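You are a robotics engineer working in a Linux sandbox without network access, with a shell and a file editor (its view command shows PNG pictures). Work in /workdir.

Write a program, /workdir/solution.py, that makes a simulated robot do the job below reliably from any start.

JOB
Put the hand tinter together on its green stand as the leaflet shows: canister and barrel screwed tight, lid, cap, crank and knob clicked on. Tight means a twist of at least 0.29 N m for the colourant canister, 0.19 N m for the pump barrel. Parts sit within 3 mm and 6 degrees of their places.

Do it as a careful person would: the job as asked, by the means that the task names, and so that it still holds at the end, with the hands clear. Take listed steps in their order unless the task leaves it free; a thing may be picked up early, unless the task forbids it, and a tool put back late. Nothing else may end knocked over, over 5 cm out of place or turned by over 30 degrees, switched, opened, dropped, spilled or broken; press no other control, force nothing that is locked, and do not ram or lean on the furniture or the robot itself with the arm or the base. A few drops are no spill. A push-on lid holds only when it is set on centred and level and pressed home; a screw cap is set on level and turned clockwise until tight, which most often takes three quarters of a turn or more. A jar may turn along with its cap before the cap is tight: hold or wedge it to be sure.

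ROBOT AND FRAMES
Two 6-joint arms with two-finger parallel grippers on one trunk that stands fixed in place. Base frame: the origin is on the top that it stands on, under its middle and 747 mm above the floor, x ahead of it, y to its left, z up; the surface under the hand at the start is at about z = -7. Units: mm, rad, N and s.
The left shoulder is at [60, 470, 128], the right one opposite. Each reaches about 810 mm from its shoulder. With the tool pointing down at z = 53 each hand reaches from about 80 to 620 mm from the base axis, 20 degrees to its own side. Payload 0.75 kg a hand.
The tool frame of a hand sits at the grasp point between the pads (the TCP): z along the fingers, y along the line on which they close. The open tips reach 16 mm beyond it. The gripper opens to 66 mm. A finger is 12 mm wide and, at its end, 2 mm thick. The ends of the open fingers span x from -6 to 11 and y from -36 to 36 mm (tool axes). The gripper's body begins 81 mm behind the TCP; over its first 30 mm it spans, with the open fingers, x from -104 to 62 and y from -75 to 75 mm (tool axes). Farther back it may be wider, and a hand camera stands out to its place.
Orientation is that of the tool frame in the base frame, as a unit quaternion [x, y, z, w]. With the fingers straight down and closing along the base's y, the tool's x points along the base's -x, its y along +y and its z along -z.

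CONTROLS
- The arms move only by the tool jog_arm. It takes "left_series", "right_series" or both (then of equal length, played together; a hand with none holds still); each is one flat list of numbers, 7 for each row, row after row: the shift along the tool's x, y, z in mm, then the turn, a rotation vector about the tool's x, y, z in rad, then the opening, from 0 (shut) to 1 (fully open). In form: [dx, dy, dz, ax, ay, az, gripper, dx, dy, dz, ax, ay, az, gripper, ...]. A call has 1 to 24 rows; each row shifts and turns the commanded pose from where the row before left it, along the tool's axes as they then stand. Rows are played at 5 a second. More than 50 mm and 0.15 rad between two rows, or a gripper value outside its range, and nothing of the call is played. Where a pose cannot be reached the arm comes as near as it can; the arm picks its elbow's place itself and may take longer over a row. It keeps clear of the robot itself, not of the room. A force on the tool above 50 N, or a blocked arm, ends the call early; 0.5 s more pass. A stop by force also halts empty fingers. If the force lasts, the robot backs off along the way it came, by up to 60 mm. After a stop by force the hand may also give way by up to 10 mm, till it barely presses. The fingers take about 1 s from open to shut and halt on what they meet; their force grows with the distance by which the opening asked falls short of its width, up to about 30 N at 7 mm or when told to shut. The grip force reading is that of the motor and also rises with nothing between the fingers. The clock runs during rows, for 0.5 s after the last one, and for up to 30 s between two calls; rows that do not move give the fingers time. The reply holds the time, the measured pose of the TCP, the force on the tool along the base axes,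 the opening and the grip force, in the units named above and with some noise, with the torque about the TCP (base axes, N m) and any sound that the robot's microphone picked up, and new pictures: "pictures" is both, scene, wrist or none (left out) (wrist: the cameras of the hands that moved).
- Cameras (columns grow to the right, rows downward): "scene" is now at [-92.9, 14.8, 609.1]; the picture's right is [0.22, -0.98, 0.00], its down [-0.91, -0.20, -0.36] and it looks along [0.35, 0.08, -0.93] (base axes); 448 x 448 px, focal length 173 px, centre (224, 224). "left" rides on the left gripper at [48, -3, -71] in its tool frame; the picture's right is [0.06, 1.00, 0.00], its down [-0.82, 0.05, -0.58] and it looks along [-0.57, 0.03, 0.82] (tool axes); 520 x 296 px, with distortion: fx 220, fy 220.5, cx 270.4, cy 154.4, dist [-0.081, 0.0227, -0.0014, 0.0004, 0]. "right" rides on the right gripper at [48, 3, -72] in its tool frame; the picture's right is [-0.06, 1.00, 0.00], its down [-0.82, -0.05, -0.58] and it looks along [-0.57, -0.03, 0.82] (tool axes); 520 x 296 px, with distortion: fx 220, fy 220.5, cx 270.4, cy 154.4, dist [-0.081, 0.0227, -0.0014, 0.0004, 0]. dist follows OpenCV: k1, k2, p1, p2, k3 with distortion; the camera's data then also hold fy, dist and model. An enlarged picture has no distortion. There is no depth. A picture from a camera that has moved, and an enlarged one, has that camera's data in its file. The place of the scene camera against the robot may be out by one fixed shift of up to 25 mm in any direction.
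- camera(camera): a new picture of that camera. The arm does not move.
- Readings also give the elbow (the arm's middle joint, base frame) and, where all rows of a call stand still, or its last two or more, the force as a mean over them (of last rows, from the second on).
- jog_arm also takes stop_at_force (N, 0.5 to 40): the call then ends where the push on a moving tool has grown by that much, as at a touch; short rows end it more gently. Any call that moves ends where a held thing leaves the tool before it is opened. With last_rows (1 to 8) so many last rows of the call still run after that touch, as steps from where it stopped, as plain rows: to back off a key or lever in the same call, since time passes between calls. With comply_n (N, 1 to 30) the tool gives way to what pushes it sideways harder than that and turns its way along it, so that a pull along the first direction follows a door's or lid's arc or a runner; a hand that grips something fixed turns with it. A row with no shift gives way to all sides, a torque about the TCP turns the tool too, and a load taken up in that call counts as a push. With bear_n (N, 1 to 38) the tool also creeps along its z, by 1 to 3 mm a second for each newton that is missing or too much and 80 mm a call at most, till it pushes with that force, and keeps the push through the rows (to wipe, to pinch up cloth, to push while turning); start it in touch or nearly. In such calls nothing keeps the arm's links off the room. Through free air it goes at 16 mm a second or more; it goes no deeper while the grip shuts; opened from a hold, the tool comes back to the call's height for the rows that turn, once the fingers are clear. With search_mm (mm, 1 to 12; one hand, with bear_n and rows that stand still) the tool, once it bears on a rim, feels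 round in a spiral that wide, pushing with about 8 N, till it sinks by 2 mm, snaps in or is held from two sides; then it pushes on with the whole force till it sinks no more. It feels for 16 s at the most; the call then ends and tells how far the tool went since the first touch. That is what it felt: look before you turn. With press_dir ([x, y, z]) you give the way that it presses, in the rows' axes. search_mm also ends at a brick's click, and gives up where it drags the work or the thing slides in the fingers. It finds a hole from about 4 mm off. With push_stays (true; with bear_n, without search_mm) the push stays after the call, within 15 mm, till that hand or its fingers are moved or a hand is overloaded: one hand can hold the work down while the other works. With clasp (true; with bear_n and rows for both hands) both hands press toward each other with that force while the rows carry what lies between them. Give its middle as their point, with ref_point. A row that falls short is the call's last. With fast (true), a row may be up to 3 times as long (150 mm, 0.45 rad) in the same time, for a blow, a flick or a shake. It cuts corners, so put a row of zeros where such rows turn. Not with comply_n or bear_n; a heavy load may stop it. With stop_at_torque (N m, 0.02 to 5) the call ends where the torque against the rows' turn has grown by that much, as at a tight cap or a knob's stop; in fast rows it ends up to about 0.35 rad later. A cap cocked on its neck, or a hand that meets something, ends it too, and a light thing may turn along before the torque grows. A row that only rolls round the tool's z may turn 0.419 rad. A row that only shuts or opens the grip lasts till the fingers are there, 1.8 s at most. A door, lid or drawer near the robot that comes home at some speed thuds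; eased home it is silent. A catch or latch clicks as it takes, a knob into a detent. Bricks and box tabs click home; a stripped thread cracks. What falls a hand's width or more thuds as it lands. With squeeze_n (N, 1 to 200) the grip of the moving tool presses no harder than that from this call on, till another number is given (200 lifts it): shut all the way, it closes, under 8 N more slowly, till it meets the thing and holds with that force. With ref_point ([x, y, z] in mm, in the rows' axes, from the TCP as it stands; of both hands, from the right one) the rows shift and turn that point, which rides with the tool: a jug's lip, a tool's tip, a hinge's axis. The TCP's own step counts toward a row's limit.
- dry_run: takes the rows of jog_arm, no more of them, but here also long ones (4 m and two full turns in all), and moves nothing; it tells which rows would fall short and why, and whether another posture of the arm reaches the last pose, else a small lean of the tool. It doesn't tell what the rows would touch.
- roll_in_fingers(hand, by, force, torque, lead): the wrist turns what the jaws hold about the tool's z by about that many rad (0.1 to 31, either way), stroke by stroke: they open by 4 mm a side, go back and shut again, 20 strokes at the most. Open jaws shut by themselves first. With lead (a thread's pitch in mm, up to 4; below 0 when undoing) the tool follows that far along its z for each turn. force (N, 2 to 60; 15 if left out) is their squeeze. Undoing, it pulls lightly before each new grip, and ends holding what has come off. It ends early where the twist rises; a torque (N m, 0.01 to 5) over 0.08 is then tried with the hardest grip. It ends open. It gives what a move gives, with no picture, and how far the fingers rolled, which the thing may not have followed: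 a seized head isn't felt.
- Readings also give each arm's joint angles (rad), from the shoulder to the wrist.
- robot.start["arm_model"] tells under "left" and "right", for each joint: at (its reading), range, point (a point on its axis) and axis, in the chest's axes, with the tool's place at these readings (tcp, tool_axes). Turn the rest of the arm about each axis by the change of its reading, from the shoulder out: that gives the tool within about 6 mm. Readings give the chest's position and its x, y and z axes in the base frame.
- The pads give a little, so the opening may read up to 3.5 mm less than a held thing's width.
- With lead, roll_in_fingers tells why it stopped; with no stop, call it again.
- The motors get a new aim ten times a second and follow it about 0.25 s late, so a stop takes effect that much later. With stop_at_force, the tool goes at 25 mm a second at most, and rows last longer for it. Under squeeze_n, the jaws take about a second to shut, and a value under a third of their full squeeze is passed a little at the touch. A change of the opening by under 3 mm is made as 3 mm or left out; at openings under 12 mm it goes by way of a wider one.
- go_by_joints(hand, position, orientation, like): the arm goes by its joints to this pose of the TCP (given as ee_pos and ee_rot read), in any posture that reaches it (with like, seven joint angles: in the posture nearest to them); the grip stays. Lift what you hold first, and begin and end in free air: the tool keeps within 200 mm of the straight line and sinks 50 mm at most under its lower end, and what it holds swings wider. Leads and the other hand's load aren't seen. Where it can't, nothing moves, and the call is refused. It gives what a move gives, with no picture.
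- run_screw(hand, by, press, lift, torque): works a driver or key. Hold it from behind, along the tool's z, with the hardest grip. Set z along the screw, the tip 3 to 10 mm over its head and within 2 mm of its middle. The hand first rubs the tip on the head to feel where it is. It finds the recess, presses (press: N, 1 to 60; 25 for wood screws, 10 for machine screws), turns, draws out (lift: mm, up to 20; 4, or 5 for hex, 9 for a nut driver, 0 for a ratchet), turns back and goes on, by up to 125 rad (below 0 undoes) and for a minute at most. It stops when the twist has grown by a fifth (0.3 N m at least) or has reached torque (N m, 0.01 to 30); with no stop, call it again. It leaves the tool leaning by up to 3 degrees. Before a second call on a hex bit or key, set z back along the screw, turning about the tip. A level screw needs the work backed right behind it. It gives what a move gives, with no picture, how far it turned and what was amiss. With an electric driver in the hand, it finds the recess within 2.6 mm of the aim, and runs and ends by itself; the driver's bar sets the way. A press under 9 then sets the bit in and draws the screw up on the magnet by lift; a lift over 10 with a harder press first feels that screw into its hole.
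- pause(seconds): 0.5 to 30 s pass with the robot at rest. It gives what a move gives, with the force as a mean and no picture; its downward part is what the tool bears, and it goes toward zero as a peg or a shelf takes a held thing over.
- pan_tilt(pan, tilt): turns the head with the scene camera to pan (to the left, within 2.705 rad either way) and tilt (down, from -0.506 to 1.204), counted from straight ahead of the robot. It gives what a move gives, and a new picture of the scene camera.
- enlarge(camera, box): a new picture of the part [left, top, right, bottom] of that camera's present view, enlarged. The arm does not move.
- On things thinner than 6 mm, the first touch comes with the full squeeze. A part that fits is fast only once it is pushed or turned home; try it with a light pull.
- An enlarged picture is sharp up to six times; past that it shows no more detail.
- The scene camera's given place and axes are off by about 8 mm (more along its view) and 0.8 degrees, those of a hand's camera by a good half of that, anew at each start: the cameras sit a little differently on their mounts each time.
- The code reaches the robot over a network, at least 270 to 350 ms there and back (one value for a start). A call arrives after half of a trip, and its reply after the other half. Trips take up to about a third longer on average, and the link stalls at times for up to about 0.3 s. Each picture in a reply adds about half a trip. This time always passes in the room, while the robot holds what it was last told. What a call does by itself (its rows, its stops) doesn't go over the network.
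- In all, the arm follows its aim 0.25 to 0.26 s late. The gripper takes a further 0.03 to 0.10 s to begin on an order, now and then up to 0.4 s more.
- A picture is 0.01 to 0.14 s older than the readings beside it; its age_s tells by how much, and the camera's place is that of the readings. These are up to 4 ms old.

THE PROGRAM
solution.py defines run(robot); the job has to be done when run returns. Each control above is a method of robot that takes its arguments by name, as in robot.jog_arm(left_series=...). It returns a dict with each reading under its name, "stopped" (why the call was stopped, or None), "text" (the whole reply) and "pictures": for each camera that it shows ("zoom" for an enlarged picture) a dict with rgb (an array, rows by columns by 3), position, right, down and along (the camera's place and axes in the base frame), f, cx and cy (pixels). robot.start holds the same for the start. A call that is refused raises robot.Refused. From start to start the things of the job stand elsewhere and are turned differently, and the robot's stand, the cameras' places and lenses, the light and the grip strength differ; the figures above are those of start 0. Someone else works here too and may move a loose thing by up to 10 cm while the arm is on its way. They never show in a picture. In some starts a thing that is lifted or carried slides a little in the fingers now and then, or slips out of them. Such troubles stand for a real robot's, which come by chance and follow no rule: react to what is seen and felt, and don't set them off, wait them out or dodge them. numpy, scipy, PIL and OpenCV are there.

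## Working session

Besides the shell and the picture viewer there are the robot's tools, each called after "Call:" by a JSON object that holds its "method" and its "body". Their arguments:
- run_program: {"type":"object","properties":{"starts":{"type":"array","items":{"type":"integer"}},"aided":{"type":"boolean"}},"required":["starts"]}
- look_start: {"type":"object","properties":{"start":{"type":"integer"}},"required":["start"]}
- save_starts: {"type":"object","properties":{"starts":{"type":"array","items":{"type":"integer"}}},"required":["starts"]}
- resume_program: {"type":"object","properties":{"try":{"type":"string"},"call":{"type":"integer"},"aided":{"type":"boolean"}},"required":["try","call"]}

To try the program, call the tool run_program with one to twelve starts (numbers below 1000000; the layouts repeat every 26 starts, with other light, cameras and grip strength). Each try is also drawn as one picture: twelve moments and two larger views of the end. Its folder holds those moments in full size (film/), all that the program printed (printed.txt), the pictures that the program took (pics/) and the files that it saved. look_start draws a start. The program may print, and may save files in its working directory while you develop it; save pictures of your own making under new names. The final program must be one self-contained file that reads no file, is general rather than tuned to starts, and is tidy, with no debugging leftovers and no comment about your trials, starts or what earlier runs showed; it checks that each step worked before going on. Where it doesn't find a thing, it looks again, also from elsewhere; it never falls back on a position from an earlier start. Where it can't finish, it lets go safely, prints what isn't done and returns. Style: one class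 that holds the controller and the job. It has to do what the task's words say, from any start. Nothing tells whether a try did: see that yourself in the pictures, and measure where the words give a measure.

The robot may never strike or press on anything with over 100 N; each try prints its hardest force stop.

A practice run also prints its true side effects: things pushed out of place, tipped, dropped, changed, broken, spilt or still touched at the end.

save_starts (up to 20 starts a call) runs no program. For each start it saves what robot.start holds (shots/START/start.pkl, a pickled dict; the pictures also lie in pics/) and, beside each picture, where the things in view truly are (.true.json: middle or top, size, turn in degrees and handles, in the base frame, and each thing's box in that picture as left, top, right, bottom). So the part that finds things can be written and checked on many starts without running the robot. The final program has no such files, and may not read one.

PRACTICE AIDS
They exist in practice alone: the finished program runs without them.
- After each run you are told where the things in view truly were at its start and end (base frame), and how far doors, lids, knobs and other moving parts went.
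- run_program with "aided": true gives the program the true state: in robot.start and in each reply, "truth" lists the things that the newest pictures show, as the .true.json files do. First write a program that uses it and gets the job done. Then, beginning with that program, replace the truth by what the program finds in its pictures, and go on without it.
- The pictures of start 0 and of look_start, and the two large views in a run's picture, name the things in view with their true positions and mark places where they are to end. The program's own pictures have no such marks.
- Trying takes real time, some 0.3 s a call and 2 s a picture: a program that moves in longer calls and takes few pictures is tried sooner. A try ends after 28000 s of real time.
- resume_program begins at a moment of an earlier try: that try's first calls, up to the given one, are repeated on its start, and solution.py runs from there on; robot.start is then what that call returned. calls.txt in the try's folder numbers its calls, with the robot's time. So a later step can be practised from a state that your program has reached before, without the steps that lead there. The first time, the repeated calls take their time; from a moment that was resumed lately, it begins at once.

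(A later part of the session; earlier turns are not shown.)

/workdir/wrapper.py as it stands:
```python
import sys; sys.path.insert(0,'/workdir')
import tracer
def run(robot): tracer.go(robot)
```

Call:
{"method": "run_program", "body": {"starts": [13,14,15,16,17,18,19,20,21,22,23,24], "aided": false}}

```text
start 13: the program ran to its end; ended at 1340 s after 800 calls; force stops 0; side effects: none; picture: runs/052_start13/film.png
truly, at the start (base frame, mm): canister seal middle [248.0, 111.0, 1.0], turned 64.0 degrees; stirring paddle middle [359.0, 66.0, 58.0], turned -98.0 degrees; pump plunger middle [350.0, 2.0, 54.0], turned -98.0 degrees; dose collar middle [84.0, 75.0, 4.0], turned 59.0 degrees; colourant canister middle [83.0, 303.0, 25.0], turned -105.0 degrees; canister lid middle [446.0, 516.0, 6.0], turned 5.0 degrees; stirring crank middle [415.0, 152.0, 6.0], turned 178.0 degrees; pump barrel middle [247.0, 5.0, 14.0], turned -119.0 degrees; barrel cap middle [174.0, 290.0, 6.0], turned 18.0 degrees; plunger knob middle [269.0, -90.0, 10.0], turned -7.0 degrees; leaflet middle [527.0, -568.0, 130.0], turned -98.0 degrees; teal t-shirt middle [322.0, -328.0, 29.0], its own corners (two of the hem, then the upper outer ends) [[243.0, -322.0, -2.0], [316.0, -323.0, -2.0], [357.0, -432.0, -2.0], [278.0, -244.0, -2.0]], the middle of its top edge [402.0, -362.0, 2.0], 20% lying open
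truly, at the end (base frame, mm): canister seal middle [286.0, 273.0, 71.0], turned 68.0 degrees; stirring paddle middle [286.0, 273.0, 149.0], turned -98.0 degrees; pump plunger middle [275.0, 189.0, 148.0], turned -137.0 degrees; dose collar middle [275.0, 189.0, 180.0], turned 141.0 degrees; colourant canister middle [286.0, 273.0, 128.0], turned 47.0 degrees; canister lid middle [286.0, 273.0, 183.0], turned -78.0 degrees; stirring crank middle [284.0, 258.0, 208.0], turned -98.0 degrees; pump barrel middle [275.0, 189.0, 115.0], turned -173.0 degrees; barrel cap middle [275.0, 189.0, 165.0], turned 12.0 degrees; plunger knob middle [275.0, 189.0, 204.0], turned -29.0 degrees; leaflet middle [527.0, -568.0, 130.0], turned -98.0 degrees; teal t-shirt middle [322.0, -328.0, 29.0], its own corners (two of the hem, then the upper outer ends) [[243.0, -322.0, -2.0], [316.0, -323.0, -2.0], [357.0, -432.0, -2.0], [278.0, -244.0, -2.0]], the middle of its top edge [402.0, -362.0, 2.0], 20% lying open; folded teal t-shirt middle [190.0, -889.0, 28.0], turned -97.0 degrees
crank: the fingers met something

start 14: the program ran to its end; ended at 1661 s after 1029 calls; force stops 0; side effects: none; picture: runs/052_start14/film.png
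truly, at the start (base frame, mm): canister seal middle [150.0, 107.0, 4.0], turned 53.0 degrees; stirring paddle middle [374.0, -19.0, 60.0], turned -90.0 degrees; pump valve middle [297.0, -160.0, 12.0], turned -171.0 degrees; pump plunger middle [374.0, -84.0, 57.0], turned -90.0 degrees; dose collar middle [95.0, 229.0, 7.0], turned 36.0 degrees; colourant canister middle [294.0, 395.0, 28.0], turned 12.0 degrees; canister lid middle [470.0, 414.0, 8.0], turned 92.0 degrees; stirring crank middle [159.0, 225.0, 8.0], turned -156.0 degrees; pump barrel middle [136.0, -112.0, 17.0], turned -77.0 degrees; barrel cap middle [289.0, -86.0, 8.0], turned -159.0 degrees; plunger knob middle [228.0, 19.0, 13.0], turned 71.0 degrees; teal t-shirt middle [394.0, -414.0, 31.0], its own corners (two of the hem, then the upper outer ends) [[315.0, -420.0, 1.0], [387.0, -410.0, 1.0], [443.0, -513.0, 1.0], [338.0, -338.0, 1.0]], the middle of its top edge [477.0, -436.0, 5.0], 20% lying open; leaflet middle [558.0, 82.0, 132.0], turned -79.0 degrees; leaflet middle [630.0, -623.0, 132.0], turned -90.0 degrees
truly, at the end (base frame, mm): stirring paddle middle [273.0, 175.0, 151.0], turned -94.0 degrees; pump plunger middle [273.0, 90.0, 151.0], turned -46.0 degrees; dose collar middle [274.0, 90.0, 183.0], turned 96.0 degrees; colourant canister middle [273.0, 176.0, 130.0], turned 40.0 degrees; canister lid middle [273.0, 176.0, 185.0], turned 78.0 degrees; stirring crank middle [273.0, 160.0, 210.0], turned -90.0 degrees; pump barrel middle [273.0, 91.0, 117.0], turned -132.0 degrees; barrel cap middle [273.0, 91.0, 167.0], turned -89.0 degrees; plunger knob middle [274.0, 90.0, 207.0], turned 56.0 degrees; teal t-shirt middle [394.0, -414.0, 31.0], its own corners (two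 of the hem, then the upper outer ends) [[315.0, -420.0, 1.0], [387.0, -410.0, 1.0], [443.0, -513.0, 1.0], [338.0, -338.0, 1.0]], the middle of its top edge [477.0, -436.0, 5.0], 20% lying open
crank: it does not go in

start 15: the program ran to its end; ended at 3690 s after 1434 calls; force stops 0; side effects: none; picture: runs/052_start15/film.png
truly, at the start (base frame, mm): canister seal middle [266.0, 448.0, -5.0], turned -44.0 degrees; stirring paddle middle [347.0, 44.0, 52.0], turned -83.0 degrees; pump plunger middle [354.0, -21.0, 48.0], turned -83.0 degrees; dose collar middle [424.0, 220.0, -2.0], turned -55.0 degrees; colourant canister middle [224.0, 29.0, 19.0], turned -179.0 degrees; canister lid middle [392.0, 309.0, 0.0], turned -129.0 degrees; stirring crank middle [202.0, 363.0, 0.0], turned -137.0 degrees; pump barrel middle [220.0, -177.0, 8.0], turned -132.0 degrees; barrel cap middle [448.0, -19.0, 0.0], turned -136.0 degrees; plunger knob middle [147.0, 172.0, 4.0], turned 137.0 degrees; teal t-shirt middle [411.0, -347.0, 23.0], its own corners (two of the hem, then the upper outer ends) [[333.0, -361.0, -7.0], [404.0, -344.0, -8.0], [472.0, -439.0, -8.0], [348.0, -277.0, -8.0]], the middle of its top edge [497.0, -360.0, -4.0], 20% lying open; leaflet middle [670.0, -527.0, 124.0], turned -83.0 degrees
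truly, at the end (base frame, mm): canister seal middle [242.0, 249.0, 65.0], turned -51.0 degrees; stirring paddle middle [347.0, 44.0, 52.0], turned -83.0 degrees; pump valve middle [428.0, 173.0, 3.0], turned 99.0 degrees; pump plunger middle [354.0, -21.0, 48.0], turned -83.0 degrees; dose collar middle [424.0, 220.0, -2.0], turned -55.0 degrees; colourant canister middle [224.0, 29.0, 19.0], turned -179.0 degrees; canister lid middle [392.0, 309.0, 0.0], turned -129.0 degrees; stirring crank middle [202.0, 363.0, 0.0], turned -137.0 degrees; pump barrel middle [220.0, -177.0, 8.0], turned -132.0 degrees; barrel cap middle [448.0, -19.0, 0.0], turned -136.0 degrees; plunger knob middle [147.0, 172.0, 4.0], turned 137.0 degrees; teal t-shirt middle [411.0, -347.0, 23.0], its own corners (two of the hem, then the upper outer ends) [[333.0, -361.0, -7.0], [404.0, -344.0, -8.0], [472.0, -439.0, -8.0], [348.0, -277.0, -8.0]], the middle of its top edge [497.0, -360.0, -4.0], 20% lying open
seal: it slipped out of the fingers
seal: it is not to be seen
seal: it is not to be seen
seal: no hand can get at it
seal: no hand can get at it
seal: it is not to be seen
seal: no hand can get at it
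seal: it is not to be seen
Giving up: the seal could not be fitted. Not done: seal, canister, paddle, lid, crank, valve, barrel, plunger, cap, collar, knob.

start 16: the program ran to its end; ended at 1867 s after 1142 calls; force stops 0; side effects: none; picture: runs/052_start16/film.png
truly, at the start (base frame, mm): canister seal middle [239.0, 363.0, -5.0], turned -37.0 degrees; stirring paddle middle [341.0, 52.0, 52.0], turned -81.0 degrees; pump valve middle [451.0, 32.0, 3.0], turned 115.0 degrees; pump plunger middle [351.0, -12.0, 48.0], turned -81.0 degrees; dose collar middle [125.0, 120.0, -2.0], turned 47.0 degrees; colourant canister middle [328.0, 191.0, 19.0], turned 107.0 degrees; canister lid middle [233.0, 479.0, 0.0], turned -159.0 degrees; stirring crank middle [104.0, 240.0, 0.0], turned -89.0 degrees; pump barrel middle [456.0, -119.0, 8.0], turned -168.0 degrees; barrel cap middle [241.0, 3.0, 0.0], turned 86.0 degrees; plunger knob middle [114.0, 18.0, 4.0], turned 53.0 degrees; teal t-shirt middle [422.0, -335.0, 23.0], its own corners (two of the hem, then the upper outer ends) [[345.0, -353.0, -7.0], [414.0, -332.0, -8.0], [486.0, -424.0, -8.0], [355.0, -268.0, -8.0]], the middle of its top edge [508.0, -344.0, -4.0], 20% lying open; leaflet middle [688.0, -504.0, 124.0], turned -81.0 degrees; leaflet middle [566.0, 273.0, 124.0], turned -77.0 degrees
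truly, at the end (base frame, mm): canister seal middle [211.0, 228.0, 65.0], turned -45.0 degrees; stirring paddle middle [211.0, 229.0, 143.0], turned -79.0 degrees; pump valve middle [224.0, 145.0, 74.0], turned 44.0 degrees; pump plunger middle [224.0, 145.0, 142.0], turned -101.0 degrees; dose collar middle [224.0, 144.0, 174.0], turned -64.0 degrees; colourant canister middle [211.0, 229.0, 122.0], turned 151.0 degrees; canister lid middle [211.0, 229.0, 177.0], turned -164.0 degrees; stirring crank middle [212.0, 213.0, 202.0], turned -85.0 degrees; pump barrel middle [224.0, 145.0, 109.0], turned 70.0 degrees; barrel cap middle [224.0, 145.0, 159.0], turned 96.0 degrees; plunger knob middle [224.0, 144.0, 198.0], turned 79.0 degrees; teal t-shirt middle [422.0, -335.0, 23.0], its own corners (two of the hem, then the upper outer ends) [[345.0, -353.0, -7.0], [414.0, -332.0, -8.0], [486.0, -424.0, -8.0], [355.0, -268.0, -8.0]], the middle of its top edge [508.0, -344.0, -4.0], 20% lying open
canister: it does not go in
crank: the fingers met something
crank: it does not sit on its place
collar: it slipped out of the fingers

start 17: the program ran to its end; ended at 1452 s after 845 calls; force stops 0; side effects: none; picture: runs/052_start17/film.png
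truly, at the start (base frame, mm): canister seal middle [382.0, 116.0, 2.0], turned 66.0 degrees; stirring paddle middle [336.0, -8.0, 58.0], turned -96.0 degrees; pump valve middle [174.0, -91.0, 10.0], turned 149.0 degrees; pump plunger middle [330.0, -73.0, 55.0], turned -96.0 degrees; dose collar middle [375.0, 52.0, 5.0], turned 158.0 degrees; colourant canister middle [495.0, 445.0, 26.0], turned 120.0 degrees; canister lid middle [378.0, 400.0, 6.0], turned -30.0 degrees; stirring crank middle [159.0, 358.0, 7.0], turned 51.0 degrees; pump barrel middle [245.0, -39.0, 15.0], turned -120.0 degrees; barrel cap middle [234.0, 290.0, 6.0], turned -158.0 degrees; plunger knob middle [134.0, 154.0, 11.0], turned 66.0 degrees; teal t-shirt middle [315.0, -403.0, 30.0], its own corners (two of the hem, then the upper outer ends) [[236.0, -400.0, -1.0], [309.0, -399.0, -1.0], [355.0, -506.0, -1.0], [268.0, -322.0, -1.0]], the middle of its top edge [397.0, -434.0, 3.0], 20% lying open; leaflet middle [529.0, -635.0, 130.0], turned -96.0 degrees; leaflet middle [619.0, 37.0, 130.0], turned -96.0 degrees
truly, at the end (base frame, mm): canister seal middle [256.0, 196.0, 72.0], turned 48.0 degrees; stirring paddle middle [256.0, 196.0, 149.0], turned -95.0 degrees; pump plunger middle [248.0, 111.0, 149.0], turned -6.0 degrees; dose collar middle [248.0, 111.0, 181.0], turned 153.0 degrees; colourant canister middle [256.0, 196.0, 128.0], turned 34.0 degrees; canister lid middle [256.0, 196.0, 183.0], turned -111.0 degrees; stirring crank middle [254.0, 180.0, 208.0], turned -96.0 degrees; pump barrel middle [248.0, 111.0, 115.0], turned 159.0 degrees; barrel cap middle [248.0, 111.0, 165.0], turned -149.0 degrees; plunger knob middle [248.0, 111.0, 205.0], turned 75.0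 degrees; teal t-shirt middle [315.0, -403.0, 30.0], its own corners (two of the hem, then the upper outer ends) [[236.0, -400.0, -1.0], [309.0, -399.0, -1.0], [355.0, -506.0, -1.0], [268.0, -322.0, -1.0]], the middle of its top edge [397.0, -434.0, 3.0], 20% lying open; leaflet middle [529.0, -635.0, 130.0], turned -96.0 degrees

start 18: the program ran to its end; ended at 1457 s after 825 calls; force stops 0; side effects: none; picture: runs/052_start18/film.png
truly, at the start (base frame, mm): canister seal middle [268.0, 501.0, -1.0], turned 99.0 degrees; stirring paddle middle [282.0, 37.0, 56.0], turned -93.0 degrees; pump valve middle [364.0, 203.0, 7.0], turned 174.0 degrees; pump plunger middle [278.0, -28.0, 52.0], turned -93.0 degrees; dose collar middle [35.0, 191.0, 2.0], turned -94.0 degrees; colourant canister middle [321.0, 400.0, 23.0], turned 1.0 degrees; canister lid middle [300.0, 144.0, 4.0], turned -70.0 degrees; pump barrel middle [361.0, -135.0, 12.0], turned 29.0 degrees; barrel cap middle [146.0, -41.0, 4.0], turned 111.0 degrees; plunger knob middle [59.0, 273.0, 8.0], turned 17.0 degrees; leaflet middle [499.0, -582.0, 128.0], turned -93.0 degrees; teal t-shirt middle [276.0, -359.0, 27.0], its own corners (two of the hem, then the upper outer ends) [[197.0, -359.0, -3.0], [269.0, -354.0, -3.0], [319.0, -460.0, -4.0], [226.0, -279.0, -4.0]], the middle of its top edge [358.0, -386.0, 0.0], 20% lying open; leaflet middle [552.0, 286.0, 128.0], turned -90.0 degrees
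truly, at the end (base frame, mm): canister seal middle [193.0, 238.0, 69.0], turned 96.0 degrees; stirring paddle middle [193.0, 238.0, 147.0], turned -93.0 degrees; pump valve middle [189.0, 153.0, 78.0], turned -173.0 degrees; pump plunger middle [189.0, 153.0, 147.0], turned -111.0 degrees; dose collar middle [189.0, 153.0, 179.0], turned -82.0 degrees; colourant canister middle [193.0, 238.0, 126.0], turned 34.0 degrees; canister lid middle [193.0, 238.0, 181.0], turned -103.0 degrees; stirring crank middle [194.0, 222.0, 206.0], turned -86.0 degrees; pump barrel middle [188.0, 153.0, 113.0], turned -109.0 degrees; barrel cap middle [188.0, 153.0, 163.0], turned -164.0 degrees; plunger knob middle [189.0, 153.0, 203.0], turned 46.0 degrees; leaflet middle [499.0, -582.0, 128.0], turned -93.0 degrees; teal t-shirt middle [276.0, -359.0, 27.0], its own corners (two of the hem, then the upper outer ends) [[197.0, -359.0, -3.0], [269.0, -354.0, -3.0], [319.0, -460.0, -4.0], [226.0, -279.0, -4.0]], the middle of its top edge [358.0, -386.0, 0.0], 20% lying open

start 19: the program ran to its end; ended at 1556 s after 932 calls; force stops 0; side effects: none; picture: runs/052_start19/film.png
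truly, at the start (base frame, mm): canister seal middle [145.0, 281.0, 3.0], turned 20.0 degrees; stirring paddle middle [374.0, 21.0, 60.0], turned -86.0 degrees; pump valve middle [254.0, -105.0, 11.0], turned -108.0 degrees; pump plunger middle [378.0, -44.0, 56.0], turned -86.0 degrees; dose collar middle [316.0, -87.0, 6.0], turned -88.0 degrees; colourant canister middle [418.0, 145.0, 27.0], turned -87.0 degrees; canister lid middle [382.0, 446.0, 8.0], turned -177.0 degrees; stirring crank middle [210.0, 324.0, 8.0], turned 68.0 degrees; pump barrel middle [470.0, -74.0, 16.0], turned -109.0 degrees; barrel cap middle [120.0, -85.0, 8.0], turned -163.0 degrees; plunger knob middle [149.0, -183.0, 12.0], turned 85.0 degrees; leaflet middle [631.0, 173.0, 132.0], turned -92.0 degrees; teal t-shirt middle [416.0, -373.0, 31.0], its own corners (two of the hem, then the upper outer ends) [[337.0, -382.0, 0.0], [409.0, -369.0, 0.0], [471.0, -468.0, 0.0], [357.0, -299.0, 0.0]], the middle of its top edge [501.0, -390.0, 4.0], 20% lying open
truly, at the end (base frame, mm): stirring paddle middle [262.0, 209.0, 151.0], turned -85.0 degrees; pump valve middle [267.0, 125.0, 82.0], turned -61.0 degrees; pump plunger middle [267.0, 124.0, 150.0], turned 4.0 degrees; dose collar middle [267.0, 124.0, 182.0], turned -39.0 degrees; colourant canister middle [262.0, 210.0, 130.0], turned 117.0 degrees; canister lid middle [262.0, 210.0, 185.0], turned 95.0 degrees; stirring crank middle [263.0, 194.0, 210.0], turned -86.0 degrees; pump barrel middle [267.0, 125.0, 117.0], turned -59.0 degrees; barrel cap middle [267.0, 125.0, 167.0], turned -130.0 degrees; plunger knob middle [268.0, 124.0, 206.0], turned 75.0 degrees; teal t-shirt middle [416.0, -373.0, 31.0], its own corners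 (two of the hem, then the upper outer ends) [[337.0, -382.0, 0.0], [409.0, -369.0, 0.0], [471.0, -468.0, 0.0], [357.0, -299.0, 0.0]], the middle of its top edge [501.0, -390.0, 4.0], 20% lying open

start 20: the program ran to its end; ended at 2083 s after 1208 calls; force stops 0; side effects: none; picture: runs/052_start20/film.png
truly, at the start (base frame, mm): canister seal middle [463.0, 104.0, 3.0], turned 176.0 degrees; stirring paddle middle [343.0, -21.0, 60.0], turned -96.0 degrees; pump plunger middle [337.0, -86.0, 56.0], turned -96.0 degrees; dose collar middle [339.0, 86.0, 6.0], turned 106.0 degrees; colourant canister middle [306.0, 279.0, 27.0], turned 122.0 degrees; canister lid middle [152.0, 161.0, 8.0], turned -118.0 degrees; stirring crank middle [188.0, 287.0, 8.0], turned 105.0 degrees; pump barrel middle [235.0, -116.0, 16.0], turned -7.0 degrees; barrel cap middle [159.0, 86.0, 8.0], turned 94.0 degrees; plunger knob middle [69.0, -80.0, 12.0], turned 136.0 degrees; leaflet middle [642.0, 233.0, 132.0], turned -90.0 degrees
truly, at the end (base frame, mm): stirring paddle middle [264.0, 182.0, 151.0], turned -100.0 degrees; pump plunger middle [256.0, 98.0, 150.0], turned -65.0 degrees; dose collar middle [256.0, 98.0, 183.0], turned 176.0 degrees; colourant canister middle [264.0, 183.0, 130.0], turned 44.0 degrees; canister lid middle [264.0, 183.0, 185.0], turned -125.0 degrees; stirring crank middle [263.0, 167.0, 210.0], turned -96.0 degrees; pump barrel middle [255.0, 98.0, 117.0], turned -7.0 degrees; barrel cap middle [255.0, 98.0, 167.0], turned 88.0 degrees; plunger knob middle [256.0, 98.0, 207.0], turned 175.0 degrees; teal t-shirt middle [321.0, -417.0, 31.0], its own corners (two of the hem, then the upper outer ends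) [[241.0, -413.0, 1.0], [314.0, -412.0, 1.0], [359.0, -520.0, 0.0], [274.0, -335.0, 0.0]], the middle of its top edge [402.0, -448.0, 4.0], 20% lying open; leaflet middle [533.0, -649.0, 132.0], turned -96.0 degrees
lid: it does not sit on its place
lid: it is not to be seen
valve: it does not go in

start 21: the program ran to its end; ended at 1430 s after 787 calls; force stops 0; side effects: none; picture: runs/052_start21/film.png
truly, at the start (base frame, mm): canister seal middle [274.0, -5.0, 0.0], turned 85.0 degrees; stirring paddle middle [372.0, 14.0, 57.0], turned -87.0 degrees; pump plunger middle [376.0, -51.0, 53.0], turned -87.0 degrees; dose collar middle [217.0, -40.0, 3.0], turned 160.0 degrees; colourant canister middle [187.0, 288.0, 24.0], turned 163.0 degrees; canister lid middle [148.0, 153.0, 5.0], turned 19.0 degrees; stirring crank middle [186.0, 404.0, 5.0], turned 108.0 degrees; pump barrel middle [307.0, 49.0, 13.0], turned -168.0 degrees; barrel cap middle [429.0, 54.0, 5.0], turned -152.0 degrees; plunger knob middle [264.0, -134.0, 9.0], turned -67.0 degrees; leaflet middle [588.0, 200.0, 129.0], turned -83.0 degrees; teal t-shirt middle [414.0, -380.0, 28.0], its own corners (two of the hem, then the upper outer ends) [[335.0, -389.0, -2.0], [407.0, -376.0, -2.0], [469.0, -475.0, -3.0], [354.0, -307.0, -3.0]], the middle of its top edge [499.0, -397.0, 1.0], 20% lying open
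truly, at the end (base frame, mm): canister seal middle [260.0, 203.0, 70.0], turned 135.0 degrees; stirring paddle middle [260.0, 202.0, 148.0], turned -86.0 degrees; pump plunger middle [265.0, 118.0, 147.0], turned 6.0 degrees; dose collar middle [266.0, 118.0, 179.0], turned 164.0 degrees; colourant canister middle [260.0, 203.0, 127.0], turned -169.0 degrees; canister lid middle [260.0, 203.0, 182.0], turned 9.0 degrees; stirring crank middle [261.0, 187.0, 207.0], turned -87.0 degrees; pump barrel middle [265.0, 118.0, 114.0], turned -162.0 degrees; barrel cap middle [265.0, 118.0, 164.0], turned -148.0 degrees; plunger knob middle [265.0, 118.0, 203.0], turned -19.0 degrees; teal t-shirt middle [414.0, -380.0, 28.0], its own corners (two of the hem, then the upper outer ends) [[335.0, -389.0, -2.0], [407.0, -376.0, -2.0], [469.0, -475.0, -3.0], [354.0, -307.0, -3.0]], the middle of its top edge [499.0, -397.0, 1.0], 20% lying open

start 22: the program ran to its end; ended at 1385 s after 829 calls; force stops 0; side effects: none; picture: runs/052_start22/film.png
truly, at the start (base frame, mm): canister seal middle [451.0, 327.0, -1.0], turned 65.0 degrees; stirring paddle middle [350.0, -36.0, 55.0], turned -95.0 degrees; pump valve middle [279.0, -160.0, 7.0], turned 21.0 degrees; pump plunger middle [344.0, -101.0, 52.0], turned -95.0 degrees; dose collar middle [204.0, -100.0, 2.0], turned -120.0 degrees; colourant canister middle [417.0, 65.0, 23.0], turned -35.0 degrees; canister lid middle [422.0, 193.0, 3.0], turned 49.0 degrees; stirring crank middle [165.0, 273.0, 4.0], turned 130.0 degrees; pump barrel middle [416.0, -125.0, 12.0], turned 126.0 degrees; barrel cap middle [338.0, 270.0, 3.0], turned 32.0 degrees; plunger knob middle [118.0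, 131.0, 8.0], turned 16.0 degrees; leaflet middle [647.0, 76.0, 128.0], turned -94.0 degrees; teal t-shirt middle [335.0, -432.0, 27.0], its own corners (two of the hem, then the upper outer ends) [[255.0, -430.0, -4.0], [328.0, -427.0, -4.0], [375.0, -534.0, -4.0], [286.0, -350.0, -4.0]], the middle of its top edge [416.0, -461.0, 0.0], 20% lying open
truly, at the end (base frame, mm): canister seal middle [266.0, 167.0, 69.0], turned 60.0 degrees; stirring paddle middle [266.0, 166.0, 146.0], turned -96.0 degrees; pump plunger middle [259.0, 82.0, 146.0], turned -50.0 degrees; dose collar middle [260.0, 82.0, 178.0], turned -109.0 degrees; colourant canister middle [266.0, 167.0, 125.0], turned 37.0 degrees; canister lid middle [266.0, 167.0, 181.0], turned 29.0 degrees; stirring crank middle [265.0, 151.0, 205.0], turned -95.0 degrees; pump barrel middle [259.0, 82.0, 113.0], turned -167.0 degrees; barrel cap middle [259.0, 82.0, 163.0], turned 42.0 degrees; plunger knob middle [259.0, 82.0, 202.0], turned 57.0 degrees; teal t-shirt middle [335.0, -432.0, 27.0], its own corners (two of the hem, then the upper outer ends) [[255.0, -430.0, -4.0], [328.0, -427.0, -4.0], [375.0, -534.0, -4.0], [286.0, -350.0, -4.0]], the middle of its top edge [416.0, -461.0, 0.0], 20% lying open; leaflet middle [552.0, -660.0, 128.0], turned -95.0 degrees

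start 23: the program ran to its end; ended at 1432 s after 747 calls; force stops 0; side effects: none; picture: runs/052_start23/film.png
truly, at the start (base frame, mm): canister seal middle [308.0, 414.0, -4.0], turned 113.0 degrees; stirring paddle middle [349.0, -3.0, 53.0], turned -89.0 degrees; pump valve middle [71.0, 93.0, 4.0], turned -59.0 degrees; pump plunger middle [350.0, -68.0, 49.0], turned -89.0 degrees; dose collar middle [301.0, -187.0, -1.0], turned 60.0 degrees; colourant canister middle [412.0, 259.0, 20.0], turned -64.0 degrees; canister lid middle [208.0, 345.0, 1.0], turned -95.0 degrees; stirring crank middle [126.0, 183.0, 1.0], turned -5.0 degrees; pump barrel middle [307.0, -76.0, 9.0], turned 90.0 degrees; barrel cap middle [123.0, 95.0, 1.0], turned 170.0 degrees; plunger knob middle [225.0, -9.0, 5.0], turned -110.0 degrees; leaflet middle [595.0, 190.0, 125.0], turned -93.0 degrees; teal t-shirt middle [373.0, -398.0, 24.0], its own corners (two of the hem, then the upper outer ends) [[294.0, -404.0, -6.0], [366.0, -394.0, -7.0], [424.0, -496.0, -7.0], [317.0, -322.0, -7.0]], the middle of its top edge [457.0, -419.0, -3.0], 20% lying open
truly, at the end (base frame, mm): canister seal middle [246.0, 190.0, 66.0], turned 114.0 degrees; stirring paddle middle [246.0, 190.0, 144.0], turned -88.0 degrees; pump valve middle [247.0, 106.0, 75.0], turned 138.0 degrees; pump plunger middle [350.0, -68.0, 49.0], turned -89.0 degrees; dose collar middle [301.0, -187.0, -1.0], turned 60.0 degrees; colourant canister middle [246.0, 190.0, 123.0], turned 101.0 degrees; canister lid middle [246.0, 190.0, 178.0], turned -64.0 degrees; stirring crank middle [246.0, 175.0, 203.0], turned -88.0 degrees; pump barrel middle [307.0, -76.0, 9.0], turned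 90.0 degrees; barrel cap middle [123.0, 95.0, 1.0], turned 170.0 degrees; plunger knob middle [225.0, -9.0, 5.0], turned -110.0 degrees; teal t-shirt middle [373.0, -398.0, 24.0], its own corners (two of the hem, then the upper outer ends) [[294.0, -404.0, -6.0], [366.0, -394.0, -7.0], [424.0, -496.0, -7.0], [317.0, -322.0, -7.0]], the middle of its top edge [457.0, -419.0, -3.0], 20% lying open
barrel: no hand can get at it
barrel: no hand can get at it
barrel: no hand can get at it
barrel: no hand can get at it
barrel: no hand can get at it
barrel: there is no free way
barrel: there is no free way
barrel: there is no free way
Giving up: the barrel could not be fitted. Not done: barrel, plunger, cap, collar, knob.

start 24: the program ran to its end; ended at 1609 s after 917 calls; force stops 0; side effects: none; picture: runs/052_start24/film.png
truly, at the start (base frame, mm): canister seal middle [122.0, 345.0, 1.0], turned -26.0 degrees; stirring paddle middle [278.0, 27.0, 57.0], turned -80.0 degrees; pump plunger middle [290.0, -37.0, 54.0], turned -80.0 degrees; dose collar middle [119.0, -177.0, 4.0], turned 143.0 degrees; colourant canister middle [-20.0, 191.0, 25.0], turned 6.0 degrees; canister lid middle [243.0, 441.0, 5.0], turned -55.0 degrees; stirring crank middle [305.0, 238.0, 5.0], turned 24.0 degrees; pump barrel middle [344.0, -161.0, 13.0], turned -133.0 degrees; barrel cap middle [61.0, 62.0, 5.0], turned -93.0 degrees; plunger knob middle [284.0, 138.0, 10.0], turned -103.0 degrees; teal t-shirt middle [364.0, -360.0, 28.0], its own corners (two of the hem, then the upper outer ends) [[287.0, -378.0, -2.0], [357.0, -357.0, -2.0], [430.0, -448.0, -2.0], [297.0, -294.0, -2.0]], the middle of its top edge [451.0, -368.0, 1.0], 20% lying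 open; leaflet middle [633.0, -526.0, 129.0], turned -80.0 degrees; leaflet middle [475.0, 313.0, 129.0], turned -70.0 degrees
truly, at the end (base frame, mm): stirring paddle middle [146.0, 201.0, 148.0], turned -81.0 degrees; pump plunger middle [161.0, 118.0, 148.0], turned -54.0 degrees; dose collar middle [161.0, 117.0, 180.0], turned 62.0 degrees; colourant canister middle [146.0, 201.0, 127.0], turned 110.0 degrees; canister lid middle [146.0, 201.0, 182.0], turned -59.0 degrees; stirring crank middle [149.0, 186.0, 207.0], turned -81.0 degrees; pump barrel middle [161.0, 118.0, 114.0], turned 176.0 degrees; barrel cap middle [161.0, 118.0, 164.0], turned 161.0 degrees; plunger knob middle [161.0, 118.0, 204.0], turned -154.0 degrees; teal t-shirt middle [364.0, -360.0, 28.0], its own corners (two of the hem, then the upper outer ends) [[287.0, -378.0, -2.0], [357.0, -357.0, -2.0], [430.0, -448.0, -2.0], [297.0, -294.0, -2.0]], the middle of its top edge [451.0, -368.0, 1.0], 20% lying open; leaflet middle [475.0, 313.0, 129.0], turned -70.0 degrees
plunger: the fingers met something
```

```bash
cd /workdir; cp sol.py fallback_052.py; cp wrapper.py solution.py; ls runs/052_start15/pics | wc -l; grep -n "left the tool\|stopped" runs/052_start15/calls.txt | head; sed -n 95,125p runs/052_start15/calls.txt | cut -c1-150
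```

```text
1354
95 258.9 s enlarge
96 259.5 s enlarge
97 275.0 s enlarge
98 275.5 s enlarge
99 276.1 s enlarge
100 276.6 s enlarge
101 277.2 s enlarge
102 277.7 s enlarge
103 278.3 s enlarge
104 278.8 s enlarge
105 279.3 s enlarge
106 279.8 s enlarge
107 280.4 s enlarge
108 280.9 s enlarge
109 281.4 s enlarge
110 281.9 s enlarge
111 282.5 s enlarge
112 302.9 s jog_arm
113 308.6 s jog_arm
114 308.9 s enlarge
115 310.5 s jog_arm
116 316.2 s jog_arm
117 321.9 s jog_arm
118 322.2 s enlarge
119 323.6 s jog_arm
120 329.4 s jog_arm
121 329.7 s enlarge
122 331.6 s jog_arm
123 337.4 s jog_arm
124 338.7 s jog_arm
125 339.0 s enlarge
```

View /workdir/runs/052_start23/film.png

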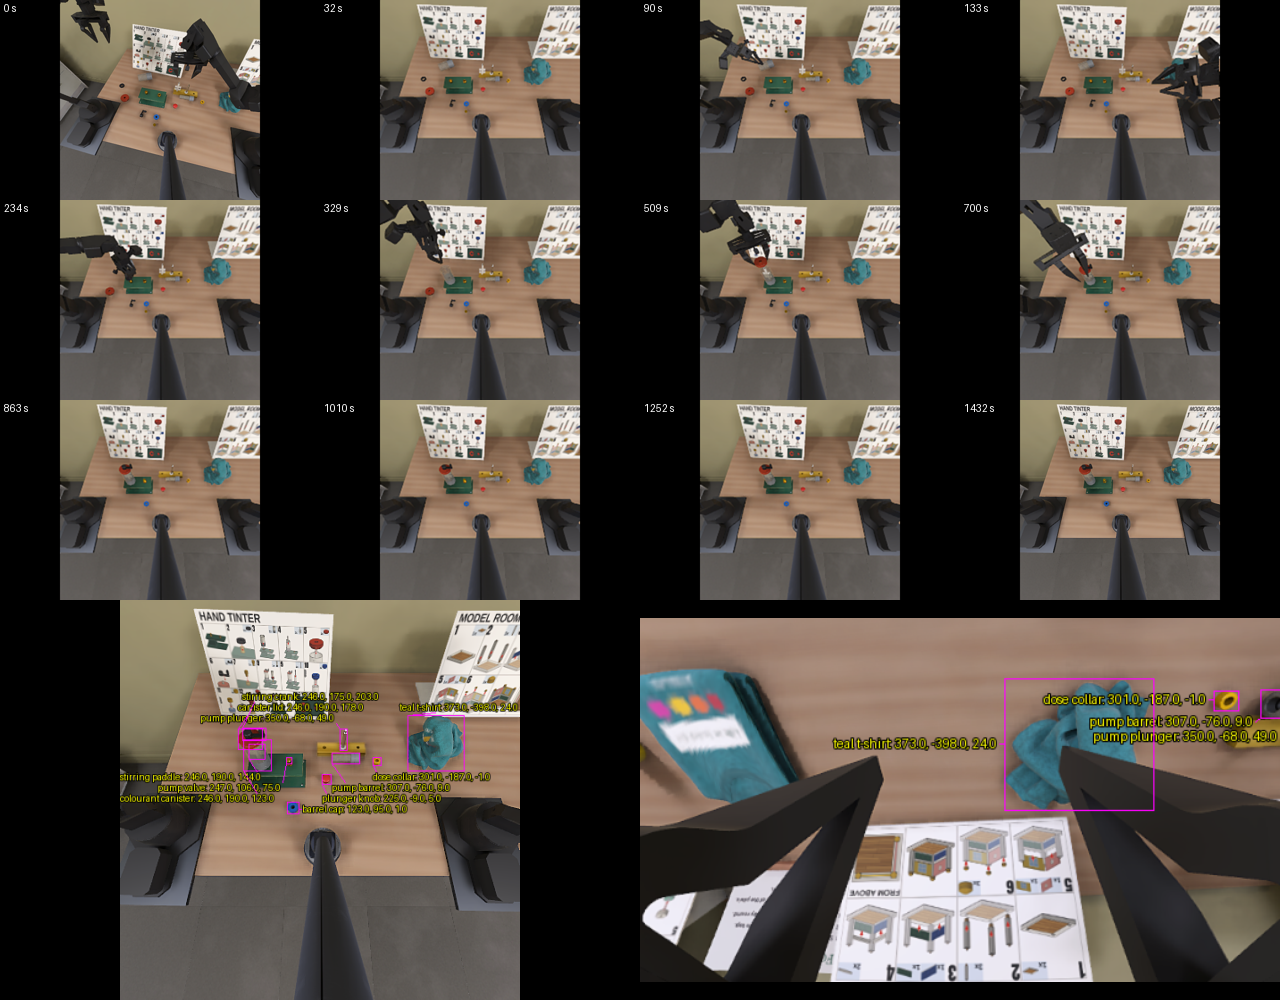

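Call:
{"method": "run_program", "body": {"starts": [14,15,16,18,20,23,25], "aided": true}}

```text
start 14: the program ran to its end; ended at 1716 s after 1052 calls; force stops 0; side effects: none; picture: runs/053_start14/film.png
truly, at the start (base frame, mm): canister seal middle [150.0, 107.0, 4.0], turned 53.0 degrees; stirring paddle middle [374.0, -19.0, 60.0], turned -90.0 degrees; pump valve middle [297.0, -160.0, 12.0], turned -171.0 degrees; pump plunger middle [374.0, -84.0, 57.0], turned -90.0 degrees; dose collar middle [95.0, 229.0, 7.0], turned 36.0 degrees; colourant canister middle [294.0, 395.0, 28.0], turned 12.0 degrees; canister lid middle [470.0, 414.0, 8.0], turned 92.0 degrees; stirring crank middle [159.0, 225.0, 8.0], turned -156.0 degrees; pump barrel middle [136.0, -112.0, 17.0], turned -77.0 degrees; barrel cap middle [289.0, -86.0, 8.0], turned -159.0 degrees; plunger knob middle [228.0, 19.0, 13.0], turned 71.0 degrees; teal t-shirt middle [394.0, -414.0, 31.0], its own corners (two of the hem, then the upper outer ends) [[315.0, -420.0, 1.0], [387.0, -410.0, 1.0], [443.0, -513.0, 1.0], [338.0, -338.0, 1.0]], the middle of its top edge [477.0, -436.0, 5.0], 20% lying open; leaflet middle [558.0, 82.0, 132.0], turned -79.0 degrees; leaflet middle [630.0, -623.0, 132.0], turned -90.0 degrees
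truly, at the end (base frame, mm): stirring paddle middle [273.0, 175.0, 151.0], turned -88.0 degrees; pump plunger middle [273.0, 91.0, 151.0], turned -83.0 degrees; dose collar middle [273.0, 90.0, 183.0], turned 110.0 degrees; colourant canister middle [273.0, 176.0, 130.0], turned 40.0 degrees; canister lid middle [273.0, 176.0, 185.0], turned 97.0 degrees; stirring crank middle [273.0, 160.0, 210.0], turned -89.0 degrees; pump barrel middle [273.0, 91.0, 117.0], turned -119.0 degrees; barrel cap middle [273.0, 91.0, 167.0], turned -94.0 degrees; plunger knob middle [273.0, 91.0, 207.0], turned 56.0 degrees; teal t-shirt middle [394.0, -414.0, 31.0], its own corners (two of the hem, then the upper outer ends) [[315.0, -420.0, 1.0], [387.0, -410.0, 1.0], [443.0, -513.0, 1.0], [338.0, -338.0, 1.0]], the middle of its top edge [477.0, -436.0, 5.0], 20% lying open
todo 0

start 15: the program ran to its end; ended at 1617 s after 972 calls; force stops 0; side effects: none; picture: runs/053_start15/film.png
truly, at the start (base frame, mm): canister seal middle [266.0, 448.0, -5.0], turned -44.0 degrees; stirring paddle middle [347.0, 44.0, 52.0], turned -83.0 degrees; pump plunger middle [354.0, -21.0, 48.0], turned -83.0 degrees; dose collar middle [424.0, 220.0, -2.0], turned -55.0 degrees; colourant canister middle [224.0, 29.0, 19.0], turned -179.0 degrees; canister lid middle [392.0, 309.0, 0.0], turned -129.0 degrees; stirring crank middle [202.0, 363.0, 0.0], turned -137.0 degrees; pump barrel middle [220.0, -177.0, 8.0], turned -132.0 degrees; barrel cap middle [448.0, -19.0, 0.0], turned -136.0 degrees; plunger knob middle [147.0, 172.0, 4.0], turned 137.0 degrees; teal t-shirt middle [411.0, -347.0, 23.0], its own corners (two of the hem, then the upper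 outer ends) [[333.0, -361.0, -7.0], [404.0, -344.0, -8.0], [472.0, -439.0, -8.0], [348.0, -277.0, -8.0]], the middle of its top edge [497.0, -360.0, -4.0], 20% lying open; leaflet middle [670.0, -527.0, 124.0], turned -83.0 degrees
truly, at the end (base frame, mm): canister seal middle [224.0, 225.0, 65.0], turned -112.0 degrees; stirring paddle middle [224.0, 225.0, 143.0], turned -83.0 degrees; pump plunger middle [234.0, 141.0, 142.0], turned -54.0 degrees; dose collar middle [234.0, 140.0, 174.0], turned -91.0 degrees; colourant canister middle [224.0, 225.0, 122.0], turned -178.0 degrees; canister lid middle [224.0, 225.0, 177.0], turned -138.0 degrees; stirring crank middle [226.0, 210.0, 202.0], turned -83.0 degrees; pump barrel middle [234.0, 141.0, 109.0], turned 53.0 degrees; barrel cap middle [234.0, 141.0, 159.0], turned -157.0 degrees; plunger knob middle [235.0, 140.0, 198.0], turned 129.0 degrees; teal t-shirt middle [411.0, -347.0, 23.0], its own corners (two of the hem, then the upper outer ends) [[333.0, -361.0, -7.0], [404.0, -344.0, -8.0], [472.0, -439.0, -8.0], [348.0, -277.0, -8.0]], the middle of its top edge [497.0, -360.0, -4.0], 20% lying open
todo 0

start 16: the program ran to its end; ended at 1548 s after 948 calls; force stops 0; side effects: none; picture: runs/053_start16/film.png
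truly, at the start (base frame, mm): canister seal middle [239.0, 363.0, -5.0], turned -37.0 degrees; stirring paddle middle [341.0, 52.0, 52.0], turned -81.0 degrees; pump valve middle [451.0, 32.0, 3.0], turned 115.0 degrees; pump plunger middle [351.0, -12.0, 48.0], turned -81.0 degrees; dose collar middle [125.0, 120.0, -2.0], turned 47.0 degrees; colourant canister middle [328.0, 191.0, 19.0], turned 107.0 degrees; canister lid middle [233.0, 479.0, 0.0], turned -159.0 degrees; stirring crank middle [104.0, 240.0, 0.0], turned -89.0 degrees; pump barrel middle [456.0, -119.0, 8.0], turned -168.0 degrees; barrel cap middle [241.0, 3.0, 0.0], turned 86.0 degrees; plunger knob middle [114.0, 18.0, 4.0], turned 53.0 degrees; teal t-shirt middle [422.0, -335.0, 23.0], its own corners (two of the hem, then the upper outer ends) [[345.0, -353.0, -7.0], [414.0, -332.0, -8.0], [486.0, -424.0, -8.0], [355.0, -268.0, -8.0]], the middle of its top edge [508.0, -344.0, -4.0], 20% lying open; leaflet middle [688.0, -504.0, 124.0], turned -81.0 degrees; leaflet middle [566.0, 273.0, 124.0], turned -77.0 degrees
truly, at the end (base frame, mm): canister seal middle [211.0, 229.0, 65.0], turned -45.0 degrees; stirring paddle middle [211.0, 229.0, 143.0], turned -80.0 degrees; pump valve middle [224.0, 145.0, 74.0], turned 34.0 degrees; pump plunger middle [224.0, 145.0, 142.0], turned -101.0 degrees; dose collar middle [225.0, 145.0, 174.0], turned 99.0 degrees; colourant canister middle [211.0, 229.0, 122.0], turned 49.0 degrees; canister lid middle [211.0, 229.0, 177.0], turned -179.0 degrees; stirring crank middle [213.0, 213.0, 202.0], turned -81.0 degrees; pump barrel middle [224.0, 145.0, 109.0], turned 146.0 degrees; barrel cap middle [224.0, 145.0, 159.0], turned 84.0 degrees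; plunger knob middle [224.0, 144.0, 198.0], turned 79.0 degrees; teal t-shirt middle [422.0, -335.0, 23.0], its own corners (two of the hem, then the upper outer ends) [[345.0, -353.0, -7.0], [414.0, -332.0, -8.0], [486.0, -424.0, -8.0], [355.0, -268.0, -8.0]], the middle of its top edge [508.0, -344.0, -4.0], 20% lying open
todo 0

start 18: the program ran to its end; ended at 1570 s after 914 calls; force stops 0; side effects: none; picture: runs/053_start18/film.png
truly, at the start (base frame, mm): canister seal middle [268.0, 501.0, -1.0], turned 99.0 degrees; stirring paddle middle [282.0, 37.0, 56.0], turned -93.0 degrees; pump valve middle [364.0, 203.0, 7.0], turned 174.0 degrees; pump plunger middle [278.0, -28.0, 52.0], turned -93.0 degrees; dose collar middle [35.0, 191.0, 2.0], turned -94.0 degrees; colourant canister middle [321.0, 400.0, 23.0], turned 1.0 degrees; canister lid middle [300.0, 144.0, 4.0], turned -70.0 degrees; pump barrel middle [361.0, -135.0, 12.0], turned 29.0 degrees; barrel cap middle [146.0, -41.0, 4.0], turned 111.0 degrees; plunger knob middle [59.0, 273.0, 8.0], turned 17.0 degrees; leaflet middle [499.0, -582.0, 128.0], turned -93.0 degrees; teal t-shirt middle [276.0, -359.0, 27.0], its own corners (two of the hem, then the upper outer ends) [[197.0, -359.0, -3.0], [269.0, -354.0, -3.0], [319.0, -460.0, -4.0], [226.0, -279.0, -4.0]], the middle of its top edge [358.0, -386.0, 0.0], 20% lying open; leaflet middle [552.0, 286.0, 128.0], turned -90.0 degrees
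truly, at the end (base frame, mm): canister seal middle [194.0, 238.0, 69.0], turned 98.0 degrees; stirring paddle middle [194.0, 238.0, 147.0], turned -95.0 degrees; pump valve middle [188.0, 153.0, 78.0], turned 171.0 degrees; pump plunger middle [188.0, 153.0, 146.0], turned -122.0 degrees; dose collar middle [188.0, 153.0, 179.0], turned -82.0 degrees; colourant canister middle [193.0, 238.0, 126.0], turned 34.0 degrees; canister lid middle [193.0, 238.0, 181.0], turned -102.0 degrees; stirring crank middle [192.0, 222.0, 206.0], turned -94.0 degrees; pump barrel middle [188.0, 153.0, 113.0], turned -19.0 degrees; barrel cap middle [188.0, 153.0, 163.0], turned 154.0 degrees; plunger knob middle [188.0, 153.0, 203.0], turned 79.0 degrees; leaflet middle [499.0, -582.0, 128.0], turned -93.0 degrees; teal t-shirt middle [276.0, -359.0, 27.0], its own corners (two of the hem, then the upper outer ends) [[197.0, -359.0, -3.0], [269.0, -354.0, -3.0], [319.0, -460.0, -4.0], [226.0, -279.0, -4.0]], the middle of its top edge [358.0, -386.0, 0.0], 20% lying open
todo 0

start 20: the program ran to its end; ended at 1827 s after 1068 calls; force stops 0; side effects: none; picture: runs/053_start20/film.png
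truly, at the start (base frame, mm): canister seal middle [463.0, 104.0, 3.0], turned 176.0 degrees; stirring paddle middle [343.0, -21.0, 60.0], turned -96.0 degrees; pump plunger middle [337.0, -86.0, 56.0], turned -96.0 degrees; dose collar middle [339.0, 86.0, 6.0], turned 106.0 degrees; colourant canister middle [306.0, 279.0, 27.0], turned 122.0 degrees; canister lid middle [152.0, 161.0, 8.0], turned -118.0 degrees; stirring crank middle [188.0, 287.0, 8.0], turned 105.0 degrees; pump barrel middle [235.0, -116.0, 16.0], turned -7.0 degrees; barrel cap middle [159.0, 86.0, 8.0], turned 94.0 degrees; plunger knob middle [69.0, -80.0, 12.0], turned 136.0 degrees; leaflet middle [642.0, 233.0, 132.0], turned -90.0 degrees
truly, at the end (base frame, mm): stirring paddle middle [264.0, 183.0, 151.0], turned -96.0 degrees; pump plunger middle [255.0, 98.0, 150.0], turned -67.0 degrees; dose collar middle [256.0, 98.0, 183.0], turned 175.0 degrees; colourant canister middle [264.0, 183.0, 130.0], turned 44.0 degrees; canister lid middle [264.0, 183.0, 185.0], turned -123.0 degrees; stirring crank middle [263.0, 167.0, 210.0], turned -95.0 degrees; pump barrel middle [255.0, 98.0, 117.0], turned -97.0 degrees; barrel cap middle [255.0, 98.0, 167.0], turned 164.0 degrees; plunger knob middle [255.0, 98.0, 207.0], turned 176.0 degrees; teal t-shirt middle [321.0, -417.0, 31.0], its own corners (two of the hem, then the upper outer ends) [[241.0, -413.0, 1.0], [314.0, -412.0, 1.0], [359.0, -520.0, 0.0], [274.0, -335.0, 0.0]], the middle of its top edge [402.0, -448.0, 4.0], 20% lying open; leaflet middle [533.0, -649.0, 132.0], turned -96.0 degrees
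todo 0

start 23: the program ran to its end; ended at 1557 s after 788 calls; force stops 0; side effects: none; picture: runs/053_start23/film.png
truly, at the start (base frame, mm): canister seal middle [308.0, 414.0, -4.0], turned 113.0 degrees; stirring paddle middle [349.0, -3.0, 53.0], turned -89.0 degrees; pump valve middle [71.0, 93.0, 4.0], turned -59.0 degrees; pump plunger middle [350.0, -68.0, 49.0], turned -89.0 degrees; dose collar middle [301.0, -187.0, -1.0], turned 60.0 degrees; colourant canister middle [412.0, 259.0, 20.0], turned -64.0 degrees; canister lid middle [208.0, 345.0, 1.0], turned -95.0 degrees; stirring crank middle [126.0, 183.0, 1.0], turned -5.0 degrees; pump barrel middle [307.0, -76.0, 9.0], turned 90.0 degrees; barrel cap middle [123.0, 95.0, 1.0], turned 170.0 degrees; plunger knob middle [225.0, -9.0, 5.0], turned -110.0 degrees; leaflet middle [595.0, 190.0, 125.0], turned -93.0 degrees; teal t-shirt middle [373.0, -398.0, 24.0], its own corners (two of the hem, then the upper outer ends) [[294.0, -404.0, -6.0], [366.0, -394.0, -7.0], [424.0, -496.0, -7.0], [317.0, -322.0, -7.0]], the middle of its top edge [457.0, -419.0, -3.0], 20% lying open
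truly, at the end (base frame, mm): canister seal middle [245.0, 191.0, 66.0], turned 112.0 degrees; stirring paddle middle [246.0, 190.0, 144.0], turned -89.0 degrees; pump valve middle [247.0, 105.0, 75.0], turned 120.0 degrees; pump plunger middle [350.0, -68.0, 49.0], turned -89.0 degrees; dose collar middle [301.0, -187.0, -1.0], turned 60.0 degrees; colourant canister middle [246.0, 190.0, 123.0], turned 100.0 degrees; canister lid middle [246.0, 190.0, 179.0], turned -66.0 degrees; stirring crank middle [246.0, 174.0, 203.0], turned -89.0 degrees; pump barrel middle [307.0, -76.0, 9.0], turned 90.0 degrees; barrel cap middle [123.0, 95.0, 1.0], turned 170.0 degrees; plunger knob middle [225.0, -9.0, 5.0], turned -110.0 degrees; teal t-shirt middle [373.0, -398.0, 24.0], its own corners (two of the hem, then the upper outer ends) [[294.0, -404.0, -6.0], [366.0, -394.0, -7.0], [424.0, -496.0, -7.0], [317.0, -322.0, -7.0]], the middle of its top edge [457.0, -419.0, -3.0], 20% lying open
todo 5

start 25: the program ran to its end; ended at 1321 s after 820 calls; force stops 0; side effects: none; picture: runs/053_start25/film.png
truly, at the start (base frame, mm): canister seal middle [428.0, 474.0, -6.0], turned 115.0 degrees; stirring paddle middle [324.0, 79.0, 51.0], turned -82.0 degrees; pump valve middle [16.0, 175.0, 2.0], turned -37.0 degrees; pump plunger middle [333.0, 14.0, 47.0], turned -82.0 degrees; dose collar middle [33.0, 88.0, -3.0], turned -68.0 degrees; colourant canister middle [242.0, 407.0, 18.0], turned 69.0 degrees; canister lid middle [92.0, 156.0, -1.0], turned -95.0 degrees; stirring crank middle [351.0, 167.0, -1.0], turned -134.0 degrees; pump barrel middle [174.0, -42.0, 8.0], turned 128.0 degrees; barrel cap middle [184.0, 72.0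, -1.0], turned 47.0 degrees; plunger knob middle [422.0, 44.0, 3.0], turned 3.0 degrees; teal t-shirt middle [399.0, -310.0, 22.0], its own corners (two of the hem, then the upper outer ends) [[322.0, -326.0, -8.0], [392.0, -307.0, -8.0], [462.0, -400.0, -9.0], [334.0, -242.0, -9.0]], the middle of its top edge [485.0, -320.0, -5.0], 20% lying open; leaflet middle [663.0, -483.0, 123.0], turned -82.0 degrees; leaflet middle [594.0, 143.0, 123.0], turned -85.0 degrees
truly, at the end (base frame, mm): canister seal middle [197.0, 257.0, 64.0], turned 101.0 degrees; stirring paddle middle [197.0, 257.0, 142.0], turned -81.0 degrees; pump plunger middle [209.0, 173.0, 142.0], turned -88.0 degrees; dose collar middle [209.0, 172.0, 174.0], turned -120.0 degrees; colourant canister middle [196.0, 257.0, 121.0], turned 37.0 degrees; canister lid middle [196.0, 257.0, 176.0], turned -101.0 degrees; stirring crank middle [199.0, 241.0, 201.0], turned -83.0 degrees; pump barrel middle [209.0, 173.0, 108.0], turned -170.0 degrees; barrel cap middle [209.0, 173.0, 158.0], turned 69.0 degrees; plunger knob middle [209.0, 173.0, 198.0], turned -49.0 degrees; teal t-shirt middle [399.0, -310.0, 22.0], its own corners (two of the hem, then the upper outer ends) [[322.0, -326.0, -8.0], [392.0, -307.0, -8.0], [462.0, -400.0, -9.0], [334.0, -242.0, -9.0]], the middle of its top edge [485.0, -320.0, -5.0], 20% lying open
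todo 0
```

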